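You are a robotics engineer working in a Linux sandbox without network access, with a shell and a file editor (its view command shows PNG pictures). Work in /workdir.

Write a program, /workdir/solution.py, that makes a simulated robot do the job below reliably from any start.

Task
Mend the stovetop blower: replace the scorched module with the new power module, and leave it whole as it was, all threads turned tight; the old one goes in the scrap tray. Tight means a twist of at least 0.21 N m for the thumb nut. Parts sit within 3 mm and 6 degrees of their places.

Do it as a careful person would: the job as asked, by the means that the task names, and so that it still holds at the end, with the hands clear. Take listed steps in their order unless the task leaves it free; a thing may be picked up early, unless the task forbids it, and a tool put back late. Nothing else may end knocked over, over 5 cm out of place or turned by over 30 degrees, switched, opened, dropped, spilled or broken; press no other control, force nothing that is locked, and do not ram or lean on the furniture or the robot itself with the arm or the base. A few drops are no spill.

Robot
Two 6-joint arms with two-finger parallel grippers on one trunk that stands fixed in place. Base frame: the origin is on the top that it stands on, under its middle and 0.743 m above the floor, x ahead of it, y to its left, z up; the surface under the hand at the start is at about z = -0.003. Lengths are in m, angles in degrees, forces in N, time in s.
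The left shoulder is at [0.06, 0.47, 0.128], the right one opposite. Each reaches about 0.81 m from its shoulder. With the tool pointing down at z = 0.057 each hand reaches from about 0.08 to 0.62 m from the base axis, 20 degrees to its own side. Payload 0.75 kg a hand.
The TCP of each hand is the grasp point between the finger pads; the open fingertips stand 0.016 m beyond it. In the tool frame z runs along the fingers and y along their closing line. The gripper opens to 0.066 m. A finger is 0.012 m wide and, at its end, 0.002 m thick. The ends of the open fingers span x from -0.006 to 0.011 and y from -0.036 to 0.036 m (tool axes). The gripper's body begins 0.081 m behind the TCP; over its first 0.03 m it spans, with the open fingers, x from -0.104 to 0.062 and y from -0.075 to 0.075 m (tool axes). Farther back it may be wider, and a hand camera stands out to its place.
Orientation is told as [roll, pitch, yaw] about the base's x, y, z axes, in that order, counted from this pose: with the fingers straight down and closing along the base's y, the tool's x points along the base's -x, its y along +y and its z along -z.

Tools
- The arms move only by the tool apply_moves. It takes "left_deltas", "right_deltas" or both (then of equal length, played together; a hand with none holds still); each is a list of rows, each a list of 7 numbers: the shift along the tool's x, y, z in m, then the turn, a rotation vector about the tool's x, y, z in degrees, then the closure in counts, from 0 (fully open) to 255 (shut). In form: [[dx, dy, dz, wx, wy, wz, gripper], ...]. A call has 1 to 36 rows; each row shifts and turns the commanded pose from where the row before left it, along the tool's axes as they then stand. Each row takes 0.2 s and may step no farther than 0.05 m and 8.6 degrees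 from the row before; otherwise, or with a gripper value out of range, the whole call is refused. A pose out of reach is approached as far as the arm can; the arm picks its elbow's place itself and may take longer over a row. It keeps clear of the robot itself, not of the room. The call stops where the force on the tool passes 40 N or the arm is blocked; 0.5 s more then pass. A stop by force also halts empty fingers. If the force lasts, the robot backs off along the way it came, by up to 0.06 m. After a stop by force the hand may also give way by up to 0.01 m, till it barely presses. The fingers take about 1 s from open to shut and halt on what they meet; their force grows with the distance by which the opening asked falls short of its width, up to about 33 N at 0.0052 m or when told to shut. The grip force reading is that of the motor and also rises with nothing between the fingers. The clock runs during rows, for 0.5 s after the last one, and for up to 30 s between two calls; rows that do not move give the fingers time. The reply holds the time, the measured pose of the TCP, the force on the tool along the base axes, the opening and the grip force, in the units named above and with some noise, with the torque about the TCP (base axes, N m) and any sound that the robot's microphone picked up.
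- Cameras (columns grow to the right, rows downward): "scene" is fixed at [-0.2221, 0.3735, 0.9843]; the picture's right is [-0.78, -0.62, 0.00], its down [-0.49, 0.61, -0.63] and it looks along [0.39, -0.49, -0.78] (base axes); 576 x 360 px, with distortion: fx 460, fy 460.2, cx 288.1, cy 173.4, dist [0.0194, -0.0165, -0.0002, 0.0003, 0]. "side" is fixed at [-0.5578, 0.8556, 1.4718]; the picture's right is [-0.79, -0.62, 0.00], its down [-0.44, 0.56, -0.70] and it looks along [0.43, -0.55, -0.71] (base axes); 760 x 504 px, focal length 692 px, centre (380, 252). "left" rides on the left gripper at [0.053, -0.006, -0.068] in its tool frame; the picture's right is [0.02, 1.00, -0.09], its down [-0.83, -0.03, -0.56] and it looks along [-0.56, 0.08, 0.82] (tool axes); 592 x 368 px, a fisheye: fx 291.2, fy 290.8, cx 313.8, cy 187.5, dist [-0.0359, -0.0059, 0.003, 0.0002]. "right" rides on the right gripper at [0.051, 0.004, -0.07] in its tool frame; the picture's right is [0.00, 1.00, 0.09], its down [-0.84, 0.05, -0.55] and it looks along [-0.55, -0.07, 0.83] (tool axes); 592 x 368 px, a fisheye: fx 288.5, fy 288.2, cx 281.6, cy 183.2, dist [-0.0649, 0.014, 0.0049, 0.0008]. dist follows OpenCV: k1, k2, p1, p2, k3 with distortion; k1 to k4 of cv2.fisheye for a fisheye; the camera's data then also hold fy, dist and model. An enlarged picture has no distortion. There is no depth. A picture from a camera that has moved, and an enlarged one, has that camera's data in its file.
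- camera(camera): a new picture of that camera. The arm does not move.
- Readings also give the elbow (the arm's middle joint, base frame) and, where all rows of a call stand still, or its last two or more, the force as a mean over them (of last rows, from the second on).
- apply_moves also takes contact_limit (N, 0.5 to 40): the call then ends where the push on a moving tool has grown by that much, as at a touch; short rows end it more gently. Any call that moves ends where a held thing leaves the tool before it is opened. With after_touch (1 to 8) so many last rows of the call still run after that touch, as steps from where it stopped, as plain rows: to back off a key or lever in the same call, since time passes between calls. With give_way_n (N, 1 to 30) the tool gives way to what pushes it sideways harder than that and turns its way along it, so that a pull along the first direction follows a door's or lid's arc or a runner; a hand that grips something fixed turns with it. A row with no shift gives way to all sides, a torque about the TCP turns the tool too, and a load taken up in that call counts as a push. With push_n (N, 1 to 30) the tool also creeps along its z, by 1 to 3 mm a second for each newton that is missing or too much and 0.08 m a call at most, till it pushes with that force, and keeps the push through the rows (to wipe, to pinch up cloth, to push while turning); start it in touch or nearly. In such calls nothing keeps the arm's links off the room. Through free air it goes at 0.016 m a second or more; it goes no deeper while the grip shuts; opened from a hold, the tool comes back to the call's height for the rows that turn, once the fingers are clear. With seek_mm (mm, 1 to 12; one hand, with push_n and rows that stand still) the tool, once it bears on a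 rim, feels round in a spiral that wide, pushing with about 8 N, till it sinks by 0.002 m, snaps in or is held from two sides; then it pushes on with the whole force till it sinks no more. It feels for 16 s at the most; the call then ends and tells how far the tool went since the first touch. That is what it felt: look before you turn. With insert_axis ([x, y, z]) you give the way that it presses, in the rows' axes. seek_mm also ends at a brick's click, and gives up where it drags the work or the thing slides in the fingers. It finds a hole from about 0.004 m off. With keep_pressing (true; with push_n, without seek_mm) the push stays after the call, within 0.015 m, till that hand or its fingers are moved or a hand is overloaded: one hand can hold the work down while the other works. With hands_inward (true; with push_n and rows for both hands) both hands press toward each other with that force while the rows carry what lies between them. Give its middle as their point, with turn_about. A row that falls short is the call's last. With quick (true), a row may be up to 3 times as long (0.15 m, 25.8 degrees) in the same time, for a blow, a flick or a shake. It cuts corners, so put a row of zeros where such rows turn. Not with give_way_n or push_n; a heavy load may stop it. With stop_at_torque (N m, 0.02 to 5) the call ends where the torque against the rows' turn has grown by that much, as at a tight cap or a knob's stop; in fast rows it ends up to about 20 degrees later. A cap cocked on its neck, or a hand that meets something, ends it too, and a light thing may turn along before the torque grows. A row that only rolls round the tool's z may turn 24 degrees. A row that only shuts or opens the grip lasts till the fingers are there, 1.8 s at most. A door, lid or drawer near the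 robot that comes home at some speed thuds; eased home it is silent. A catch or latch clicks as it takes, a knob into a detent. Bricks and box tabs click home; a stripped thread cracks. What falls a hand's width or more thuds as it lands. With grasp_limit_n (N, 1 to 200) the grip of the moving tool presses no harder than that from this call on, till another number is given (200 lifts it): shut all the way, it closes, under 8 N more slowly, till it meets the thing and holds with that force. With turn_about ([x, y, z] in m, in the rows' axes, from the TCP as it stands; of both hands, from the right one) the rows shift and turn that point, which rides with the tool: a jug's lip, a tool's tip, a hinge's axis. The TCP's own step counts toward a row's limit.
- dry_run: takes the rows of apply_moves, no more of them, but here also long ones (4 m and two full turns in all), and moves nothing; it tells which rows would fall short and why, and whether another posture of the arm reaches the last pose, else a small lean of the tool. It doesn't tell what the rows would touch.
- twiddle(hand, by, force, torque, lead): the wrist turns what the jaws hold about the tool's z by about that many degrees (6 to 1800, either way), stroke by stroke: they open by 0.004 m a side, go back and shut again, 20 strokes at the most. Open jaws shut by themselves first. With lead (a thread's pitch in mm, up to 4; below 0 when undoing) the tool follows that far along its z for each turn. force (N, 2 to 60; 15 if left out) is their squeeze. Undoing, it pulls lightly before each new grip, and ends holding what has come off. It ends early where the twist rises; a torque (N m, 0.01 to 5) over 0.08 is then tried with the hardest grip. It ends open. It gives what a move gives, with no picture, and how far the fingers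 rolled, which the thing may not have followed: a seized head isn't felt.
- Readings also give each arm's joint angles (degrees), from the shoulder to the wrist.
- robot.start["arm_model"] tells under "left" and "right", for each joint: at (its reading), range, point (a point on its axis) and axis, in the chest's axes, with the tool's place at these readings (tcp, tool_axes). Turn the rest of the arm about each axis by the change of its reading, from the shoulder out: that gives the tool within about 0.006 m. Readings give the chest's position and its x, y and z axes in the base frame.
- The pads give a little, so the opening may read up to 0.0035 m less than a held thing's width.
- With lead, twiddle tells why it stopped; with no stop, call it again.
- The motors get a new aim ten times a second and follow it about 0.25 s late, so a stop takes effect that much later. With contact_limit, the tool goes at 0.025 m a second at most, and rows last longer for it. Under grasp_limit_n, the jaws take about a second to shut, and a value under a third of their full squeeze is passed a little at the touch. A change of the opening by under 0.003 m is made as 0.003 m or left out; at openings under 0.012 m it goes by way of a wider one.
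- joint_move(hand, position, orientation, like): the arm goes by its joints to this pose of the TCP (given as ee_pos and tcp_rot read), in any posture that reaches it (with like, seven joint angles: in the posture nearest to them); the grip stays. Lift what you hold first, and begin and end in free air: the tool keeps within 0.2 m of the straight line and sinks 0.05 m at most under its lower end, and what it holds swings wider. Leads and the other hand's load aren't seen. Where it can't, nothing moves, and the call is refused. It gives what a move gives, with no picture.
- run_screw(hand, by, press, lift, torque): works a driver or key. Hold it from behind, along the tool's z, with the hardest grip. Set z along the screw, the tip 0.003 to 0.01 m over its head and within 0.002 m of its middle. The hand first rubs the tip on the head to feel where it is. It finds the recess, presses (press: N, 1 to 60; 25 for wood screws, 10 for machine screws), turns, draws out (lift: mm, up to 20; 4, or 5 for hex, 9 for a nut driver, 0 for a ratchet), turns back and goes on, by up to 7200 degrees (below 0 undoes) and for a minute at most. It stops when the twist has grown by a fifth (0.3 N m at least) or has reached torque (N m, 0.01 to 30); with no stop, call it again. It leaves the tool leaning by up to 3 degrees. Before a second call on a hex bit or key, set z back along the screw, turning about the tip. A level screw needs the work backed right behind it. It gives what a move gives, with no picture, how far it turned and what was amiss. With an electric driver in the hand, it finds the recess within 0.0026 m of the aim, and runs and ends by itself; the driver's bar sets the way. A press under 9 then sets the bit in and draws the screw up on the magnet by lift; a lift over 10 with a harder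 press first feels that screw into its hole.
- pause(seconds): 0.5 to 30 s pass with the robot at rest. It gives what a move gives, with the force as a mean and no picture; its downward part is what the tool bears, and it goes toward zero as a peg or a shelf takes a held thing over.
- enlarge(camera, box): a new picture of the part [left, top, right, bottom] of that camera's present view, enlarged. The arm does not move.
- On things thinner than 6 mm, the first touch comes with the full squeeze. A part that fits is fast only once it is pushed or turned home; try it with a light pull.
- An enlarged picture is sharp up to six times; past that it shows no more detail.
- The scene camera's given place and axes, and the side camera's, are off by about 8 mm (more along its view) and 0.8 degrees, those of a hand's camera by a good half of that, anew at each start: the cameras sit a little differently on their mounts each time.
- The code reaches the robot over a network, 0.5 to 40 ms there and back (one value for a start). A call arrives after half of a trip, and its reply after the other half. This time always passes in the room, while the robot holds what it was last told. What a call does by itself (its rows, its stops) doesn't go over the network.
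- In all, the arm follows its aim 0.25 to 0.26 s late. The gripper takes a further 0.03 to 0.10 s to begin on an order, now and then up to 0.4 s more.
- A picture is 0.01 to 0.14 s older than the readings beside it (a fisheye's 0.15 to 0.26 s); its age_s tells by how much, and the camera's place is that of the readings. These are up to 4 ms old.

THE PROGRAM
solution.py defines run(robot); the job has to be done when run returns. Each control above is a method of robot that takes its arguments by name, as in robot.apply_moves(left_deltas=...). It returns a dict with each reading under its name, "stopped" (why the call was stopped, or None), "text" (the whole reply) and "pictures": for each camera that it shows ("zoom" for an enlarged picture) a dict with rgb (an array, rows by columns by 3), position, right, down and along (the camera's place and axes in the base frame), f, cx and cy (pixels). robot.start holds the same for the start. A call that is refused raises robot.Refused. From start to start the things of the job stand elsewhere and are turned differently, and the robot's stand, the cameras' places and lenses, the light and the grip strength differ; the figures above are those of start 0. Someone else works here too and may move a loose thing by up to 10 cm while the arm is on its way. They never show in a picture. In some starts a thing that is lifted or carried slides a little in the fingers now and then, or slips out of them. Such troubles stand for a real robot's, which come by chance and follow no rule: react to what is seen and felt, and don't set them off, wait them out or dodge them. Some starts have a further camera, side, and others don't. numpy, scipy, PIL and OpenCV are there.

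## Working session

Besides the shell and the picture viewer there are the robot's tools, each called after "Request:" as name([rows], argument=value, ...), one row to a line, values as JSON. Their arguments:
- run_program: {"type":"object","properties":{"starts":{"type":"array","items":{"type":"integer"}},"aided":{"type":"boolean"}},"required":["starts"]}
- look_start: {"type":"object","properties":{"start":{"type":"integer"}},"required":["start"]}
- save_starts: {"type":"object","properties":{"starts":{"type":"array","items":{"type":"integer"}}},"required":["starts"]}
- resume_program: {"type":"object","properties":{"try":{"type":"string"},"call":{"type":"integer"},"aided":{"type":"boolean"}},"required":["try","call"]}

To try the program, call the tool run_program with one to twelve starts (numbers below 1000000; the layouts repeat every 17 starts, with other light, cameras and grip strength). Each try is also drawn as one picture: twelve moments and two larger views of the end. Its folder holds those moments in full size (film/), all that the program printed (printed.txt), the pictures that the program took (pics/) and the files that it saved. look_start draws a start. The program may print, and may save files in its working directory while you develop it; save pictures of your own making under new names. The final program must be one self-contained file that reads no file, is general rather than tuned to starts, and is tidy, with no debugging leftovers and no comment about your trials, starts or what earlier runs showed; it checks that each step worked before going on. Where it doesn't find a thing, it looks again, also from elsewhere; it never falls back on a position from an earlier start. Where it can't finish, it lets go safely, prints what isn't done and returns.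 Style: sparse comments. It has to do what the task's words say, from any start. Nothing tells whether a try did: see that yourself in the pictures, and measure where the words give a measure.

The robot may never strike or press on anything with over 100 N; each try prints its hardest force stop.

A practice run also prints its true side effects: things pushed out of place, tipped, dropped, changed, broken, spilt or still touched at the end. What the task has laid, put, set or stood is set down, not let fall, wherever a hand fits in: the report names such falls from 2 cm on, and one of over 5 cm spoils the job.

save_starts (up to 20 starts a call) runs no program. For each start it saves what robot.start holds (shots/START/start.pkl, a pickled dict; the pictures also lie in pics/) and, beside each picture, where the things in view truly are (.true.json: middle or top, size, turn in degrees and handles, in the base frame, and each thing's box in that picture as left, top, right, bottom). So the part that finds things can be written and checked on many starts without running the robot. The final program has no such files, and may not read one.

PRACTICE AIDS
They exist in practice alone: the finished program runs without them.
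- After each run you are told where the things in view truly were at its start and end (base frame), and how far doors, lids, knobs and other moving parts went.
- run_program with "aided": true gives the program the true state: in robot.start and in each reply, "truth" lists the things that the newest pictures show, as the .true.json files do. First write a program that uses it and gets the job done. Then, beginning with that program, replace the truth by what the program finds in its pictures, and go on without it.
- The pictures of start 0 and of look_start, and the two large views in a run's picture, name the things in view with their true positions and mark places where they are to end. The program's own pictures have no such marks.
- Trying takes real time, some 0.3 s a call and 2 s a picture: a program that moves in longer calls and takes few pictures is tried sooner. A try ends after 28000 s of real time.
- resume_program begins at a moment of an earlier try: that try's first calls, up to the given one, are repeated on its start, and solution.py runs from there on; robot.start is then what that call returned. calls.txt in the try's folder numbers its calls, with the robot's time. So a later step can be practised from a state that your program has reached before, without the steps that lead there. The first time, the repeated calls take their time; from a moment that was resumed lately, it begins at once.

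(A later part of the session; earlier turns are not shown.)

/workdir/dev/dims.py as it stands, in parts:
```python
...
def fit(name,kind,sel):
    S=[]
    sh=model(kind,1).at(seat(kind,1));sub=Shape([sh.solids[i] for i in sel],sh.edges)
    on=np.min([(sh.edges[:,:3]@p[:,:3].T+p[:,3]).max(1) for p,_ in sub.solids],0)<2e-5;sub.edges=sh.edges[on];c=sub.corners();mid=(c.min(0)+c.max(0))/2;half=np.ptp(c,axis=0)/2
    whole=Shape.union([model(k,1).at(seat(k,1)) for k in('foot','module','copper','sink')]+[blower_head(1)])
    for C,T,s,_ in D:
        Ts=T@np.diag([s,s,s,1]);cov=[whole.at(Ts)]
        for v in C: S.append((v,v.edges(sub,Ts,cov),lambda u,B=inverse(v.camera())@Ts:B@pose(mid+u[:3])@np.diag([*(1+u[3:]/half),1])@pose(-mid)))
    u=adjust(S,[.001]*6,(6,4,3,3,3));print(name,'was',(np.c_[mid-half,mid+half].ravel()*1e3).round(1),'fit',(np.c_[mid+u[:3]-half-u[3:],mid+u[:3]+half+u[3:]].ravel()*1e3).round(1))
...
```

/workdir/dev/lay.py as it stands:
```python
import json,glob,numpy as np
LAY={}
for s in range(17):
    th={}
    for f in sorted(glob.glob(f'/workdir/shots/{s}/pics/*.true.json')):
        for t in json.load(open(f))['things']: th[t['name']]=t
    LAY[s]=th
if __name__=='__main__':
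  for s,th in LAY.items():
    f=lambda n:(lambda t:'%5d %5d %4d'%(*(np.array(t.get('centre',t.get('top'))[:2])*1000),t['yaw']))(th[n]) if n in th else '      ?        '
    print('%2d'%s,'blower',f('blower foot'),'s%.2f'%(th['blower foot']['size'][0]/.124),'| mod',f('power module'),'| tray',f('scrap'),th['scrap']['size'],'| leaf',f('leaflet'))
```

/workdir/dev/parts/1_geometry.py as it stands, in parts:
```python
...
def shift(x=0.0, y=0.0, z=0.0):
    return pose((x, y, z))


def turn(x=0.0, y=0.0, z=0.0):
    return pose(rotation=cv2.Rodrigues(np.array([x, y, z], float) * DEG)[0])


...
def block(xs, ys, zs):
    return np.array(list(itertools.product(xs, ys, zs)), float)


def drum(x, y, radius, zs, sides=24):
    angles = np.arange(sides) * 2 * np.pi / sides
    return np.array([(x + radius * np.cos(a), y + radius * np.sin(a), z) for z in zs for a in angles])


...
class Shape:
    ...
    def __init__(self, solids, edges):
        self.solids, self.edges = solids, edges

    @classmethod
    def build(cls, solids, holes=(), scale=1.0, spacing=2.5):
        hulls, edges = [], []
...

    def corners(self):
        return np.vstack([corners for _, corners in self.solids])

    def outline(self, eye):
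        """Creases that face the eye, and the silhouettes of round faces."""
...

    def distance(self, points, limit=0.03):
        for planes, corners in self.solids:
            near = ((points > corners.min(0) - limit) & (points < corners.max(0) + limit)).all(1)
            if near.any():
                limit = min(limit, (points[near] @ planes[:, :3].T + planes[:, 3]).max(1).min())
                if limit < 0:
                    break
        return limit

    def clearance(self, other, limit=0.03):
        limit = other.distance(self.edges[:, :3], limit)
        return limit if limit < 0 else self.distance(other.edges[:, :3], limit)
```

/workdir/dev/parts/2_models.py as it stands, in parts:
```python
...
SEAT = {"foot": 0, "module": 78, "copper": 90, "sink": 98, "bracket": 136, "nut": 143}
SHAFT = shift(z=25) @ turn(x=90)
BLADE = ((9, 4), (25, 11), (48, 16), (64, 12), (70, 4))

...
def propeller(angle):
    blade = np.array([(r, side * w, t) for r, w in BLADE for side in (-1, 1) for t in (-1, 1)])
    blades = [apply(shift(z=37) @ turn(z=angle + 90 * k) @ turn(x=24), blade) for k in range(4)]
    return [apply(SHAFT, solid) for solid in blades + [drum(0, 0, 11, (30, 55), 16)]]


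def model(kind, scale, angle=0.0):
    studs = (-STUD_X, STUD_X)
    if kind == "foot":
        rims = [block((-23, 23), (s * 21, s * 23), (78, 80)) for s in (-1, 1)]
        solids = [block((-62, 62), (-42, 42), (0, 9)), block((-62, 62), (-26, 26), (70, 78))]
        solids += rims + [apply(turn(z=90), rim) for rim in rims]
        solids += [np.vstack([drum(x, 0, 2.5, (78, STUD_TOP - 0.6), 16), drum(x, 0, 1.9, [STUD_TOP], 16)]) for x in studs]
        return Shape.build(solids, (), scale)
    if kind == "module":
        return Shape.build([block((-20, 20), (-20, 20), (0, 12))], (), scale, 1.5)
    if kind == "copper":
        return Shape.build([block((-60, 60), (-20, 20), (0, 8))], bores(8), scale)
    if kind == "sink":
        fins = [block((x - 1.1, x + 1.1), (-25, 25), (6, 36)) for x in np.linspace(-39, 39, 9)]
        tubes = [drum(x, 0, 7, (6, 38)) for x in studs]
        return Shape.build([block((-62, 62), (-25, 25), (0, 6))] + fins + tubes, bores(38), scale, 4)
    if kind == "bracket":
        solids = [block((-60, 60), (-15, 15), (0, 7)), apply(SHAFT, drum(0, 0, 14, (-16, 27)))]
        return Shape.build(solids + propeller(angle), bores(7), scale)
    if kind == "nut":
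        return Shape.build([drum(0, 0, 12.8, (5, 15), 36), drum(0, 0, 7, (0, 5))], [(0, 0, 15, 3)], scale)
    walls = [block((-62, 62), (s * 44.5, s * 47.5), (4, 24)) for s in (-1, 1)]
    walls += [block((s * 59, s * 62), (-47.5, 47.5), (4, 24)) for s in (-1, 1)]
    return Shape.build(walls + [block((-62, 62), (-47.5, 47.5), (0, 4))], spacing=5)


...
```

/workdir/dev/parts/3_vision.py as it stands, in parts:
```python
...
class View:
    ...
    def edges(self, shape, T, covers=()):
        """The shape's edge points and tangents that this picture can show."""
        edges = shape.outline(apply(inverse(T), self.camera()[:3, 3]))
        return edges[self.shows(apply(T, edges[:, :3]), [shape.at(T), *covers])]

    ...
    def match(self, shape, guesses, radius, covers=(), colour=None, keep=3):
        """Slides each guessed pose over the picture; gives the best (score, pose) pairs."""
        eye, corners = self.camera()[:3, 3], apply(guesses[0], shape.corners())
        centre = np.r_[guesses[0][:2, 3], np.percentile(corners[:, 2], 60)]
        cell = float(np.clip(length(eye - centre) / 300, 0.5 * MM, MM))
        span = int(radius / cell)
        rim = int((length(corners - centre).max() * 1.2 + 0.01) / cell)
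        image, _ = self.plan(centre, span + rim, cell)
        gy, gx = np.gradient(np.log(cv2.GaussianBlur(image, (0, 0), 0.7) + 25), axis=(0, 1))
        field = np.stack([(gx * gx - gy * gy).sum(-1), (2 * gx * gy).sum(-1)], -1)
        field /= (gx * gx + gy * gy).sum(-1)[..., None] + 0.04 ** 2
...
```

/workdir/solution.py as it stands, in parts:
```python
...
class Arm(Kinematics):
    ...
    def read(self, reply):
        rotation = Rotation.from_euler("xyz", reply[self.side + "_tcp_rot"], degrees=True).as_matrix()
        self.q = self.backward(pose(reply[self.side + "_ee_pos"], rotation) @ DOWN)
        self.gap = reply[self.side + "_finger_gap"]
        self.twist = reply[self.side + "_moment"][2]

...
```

View /workdir/pics/m.png

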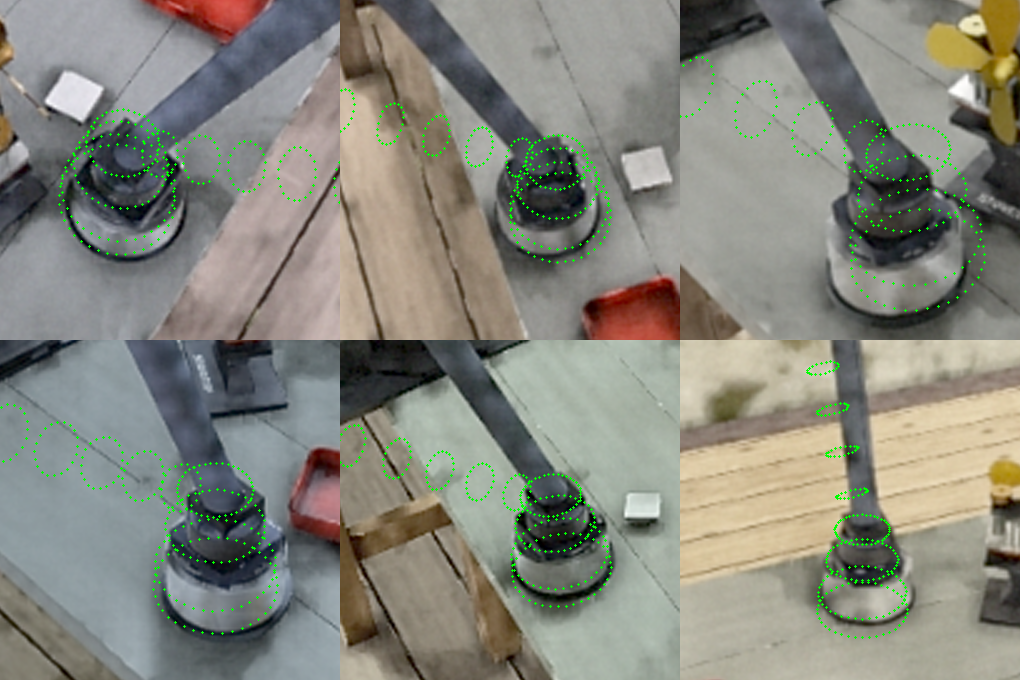

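```bash
cd /workdir
cd dev && python3 - <<'E'
import re
def sub(f,a,b):
    s=open(f).read();assert s.count(a)==1,(f,a,s.count(a));open(f,'w').write(s.replace(a,b))
g='parts/1_geometry.py'
sub(g,"""        self.solids, self.edges = solids, edges
""","""        self.solids, self.edges = solids, edges
        self.corners = np.vstack([corners for _, corners in solids])
        self.low, self.high = self.corners.min(0), self.corners.max(0)
""")
sub(g,"""    def corners(self):
        return np.vstack([corners for _, corners in self.solids])

""","")
sub(g,"""    def distance(self, points, limit=0.03):
        for planes""","""    def distance(self, points, limit):
        points = points[((points > self.low - limit) & (points < self.high + limit)).all(1)]
        for planes""")
sub(g,"""    def clearance(self, other, limit=0.03):
        limit = other.distance(self.edges[:, :3], limit)
        return limit if limit < 0 else self.distance(other.edges[:, :3], limit)
""","""    def clearance(self, others, limit):
        for other in others:
            if limit > 0 and (self.low < other.high + limit).all() and (self.high > other.low - limit).all():
                limit = self.distance(other.edges[:, :3], other.distance(self.edges[:, :3], limit))
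        return limit
""")
m='parts/2_models.py'
sub(m,"SHAFT = shift(z=25)","SHAFT = shift(z=24.5)")
sub(m,"(64, 12), (70, 4))","(65, 12), (71.5, 4))")
sub(m,"turn(x=24), blade","turn(x=20), blade")
sub(m,"(30, 55), 16","(30, 53.5), 16")
sub(m,"(-42, 42), (0, 9)), block((-62, 62), (-26, 26), (70, 78))","(-42, 42), (0, 7.5)), block((-62, 62), (-26, 26), (70, 78))")
sub(m,"(-25, 25), (6, 36)) for x in np.linspace(-39, 39, 9)","(-25, 25), (5, 38)) for x in np.linspace(-36, 36, 9)")
sub(m,"drum(x, 0, 7, (6, 38))","drum(x, 0, 8, (5, 38))")
sub(m,"(-25, 25), (0, 6))]","(-25, 25), (0, 5))]")
sub(m,"drum(0, 0, 14, (-16, 27))","drum(0, 0, 14.2, (-16, 26))")
sub('parts/3_vision.py',"shape.corners())","shape.corners)")
E
cat > sub.py <<'E'
import glob
def sub(k,a,b):
    f=glob.glob(f'/workdir/dev/parts/{k}_*.py')[0] if isinstance(k,int) else k
    s=open(f).read();assert s.count(a)==1,(f,a[:60],s.count(a));open(f,'w').write(s.replace(a,b))
def redef(k,name,new):
    "replace a top-level or method definition"
    import re
    f=glob.glob(f'/workdir/dev/parts/{k}_*.py')[0];L=open(f).read().split('\n')
    I=[i for i,l in enumerate(L) if re.match(rf'\s*(def|class) {name}\b',l)];assert len(I)==1,(name,I);i=I[0];ind=len(L[i])-len(L[i].lstrip());j=i+1
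    while j<len(L) and (not L[j].strip() or len(L[j])-len(L[j].lstrip())>ind): j+=1
    if new:
        while not L[j-1].strip(): j-=1
    open(f,'w').write('\n'.join(L[:i]+(new.strip('\n').split('\n') if new else [])+L[j:]))
E
sed -i 's/sub.corners()/sub.corners/' dims.py; cat ../runs/020_start3/solution.py; tail -40 ../runs/020_start3/printed.txt | cut -c1-200
```

```text
exec(open('/workdir/dev/exp.py').read())
def tr(q,*names): return [t for t in q['truth'] if t['name'][:4] in names]
def pr(q,*names): print(' | '.join(f"{t['name'][:4]} {' '.join(str(round(v*1000)) for v in t['centre'])} y{t['yaw']:.0f} t{t['tilt']}" for t in tr(q,*names) if t['centre'][2]>0.03))
def st(a): print(a.r['left_moment'][2],np.degrees(a.q-ik('left',a.cp,a.cR))[[3,5]].round(2),a.gap,end=' ; ')
def run(robot):
    a=Arm(robot,'left','/workdir/runs/019_start3/ck246.pkl');s=1.072
    for i in range(12):
        a.play(gr(a,255)+spin(a,[20,40,60,80,80,80]),grasp_limit_n=200,quick=True);st(a);m=a.r['left_moment'][2];pr(a.snap((200,90,400,280)),'blow','thum')
        a.play(gr(a,120)+spin(a,[-20,-40,-60,-80,-80]),quick=True);a.save()
        if abs(m)>0.25: break
    a.play(gr(a,255,2))
    for i in range(20):
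        a.play(spin(a,[1,2,2,2]));st(a)
        if i%2: pr(a.snap((200,90,400,280)),'blow','thum')
    a.save()
0.06 [ 0.28 -0.69] 0.0266 ; blow 246 120 78 y-111 t0 | thum 227 70 157 y34 t0
checkpoint 249
0.22 [-0.09 -0.84] 0.0266 ; blow 246 120 78 y-112 t0 | thum 226 70 157 y-45 t0
checkpoint 252
0.41 [ 0.08 -1.91] 0.0252 ; blow 279 85 78 y-165 t0 | thum 227 71 157 y-117 t0
checkpoint 255
0.44 [ 0.02 -1.82] 0.0266 ; 0.41 [-0.05 -1.65] 0.0266 ; blow 279 84 78 y-165 t0 | thum 227 70 157 y-116 t0
0.42 [-0.19 -1.54] 0.0266 ; 0.36 [-0.12 -1.26] 0.0266 ; blow 279 84 78 y-165 t0 | thum 227 70 156 y-116 t0
0.33 [-0.2  -1.32] 0.0266 ; 0.3 [-0.14 -1.06] 0.0266 ; blow 279 84 78 y-165 t0 | thum 227 70 156 y-116 t0
0.29 [-0.22 -1.1 ] 0.0266 ; 0.2 [ 0.06 -0.77] 0.0266 ; blow 279 84 78 y-165 t0 | thum 227 70 156 y-116 t0
0.19 [ 0.03 -0.95] 0.0266 ; 0.18 [ 0.02 -0.64] 0.0263 ; blow 279 84 78 y-165 t0 | thum 227 70 156 y-116 t0
0.14 [-0.07 -0.58] 0.0263 ; 0.11 [-0.02 -0.51] 0.0259 ; blow 279 84 78 y-165 t0 | thum 227 70 156 y-116 t0
0.01 [-0.12  0.14] 0.0255 ; 0.06 [-0.12 -0.15] 0.0252 ; blow 279 84 78 y-165 t0 | thum 227 70 156 y-116 t0
0.2 [-0.09 -0.56] 0.0252 ; 0.28 [-0.18 -1.2 ] 0.0248 ; blow 279 84 78 y-165 t0 | thum 227 70 156 y-116 t0
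0.42 [-0.15 -1.59] 0.0248 ; 0.55 [-0.06 -1.68] 0.0252 ; blow 279 84 78 y-166 t0 | thum 227 71 156 y-117 t0
0.55 [-0.03 -2.06] 0.0252 ; 0.44 [ 0.06 -1.86] 0.0252 ; blow 280 81 78 y-169 t0 | thum 228 71 157 y-120 t0
checkpoint 286
```

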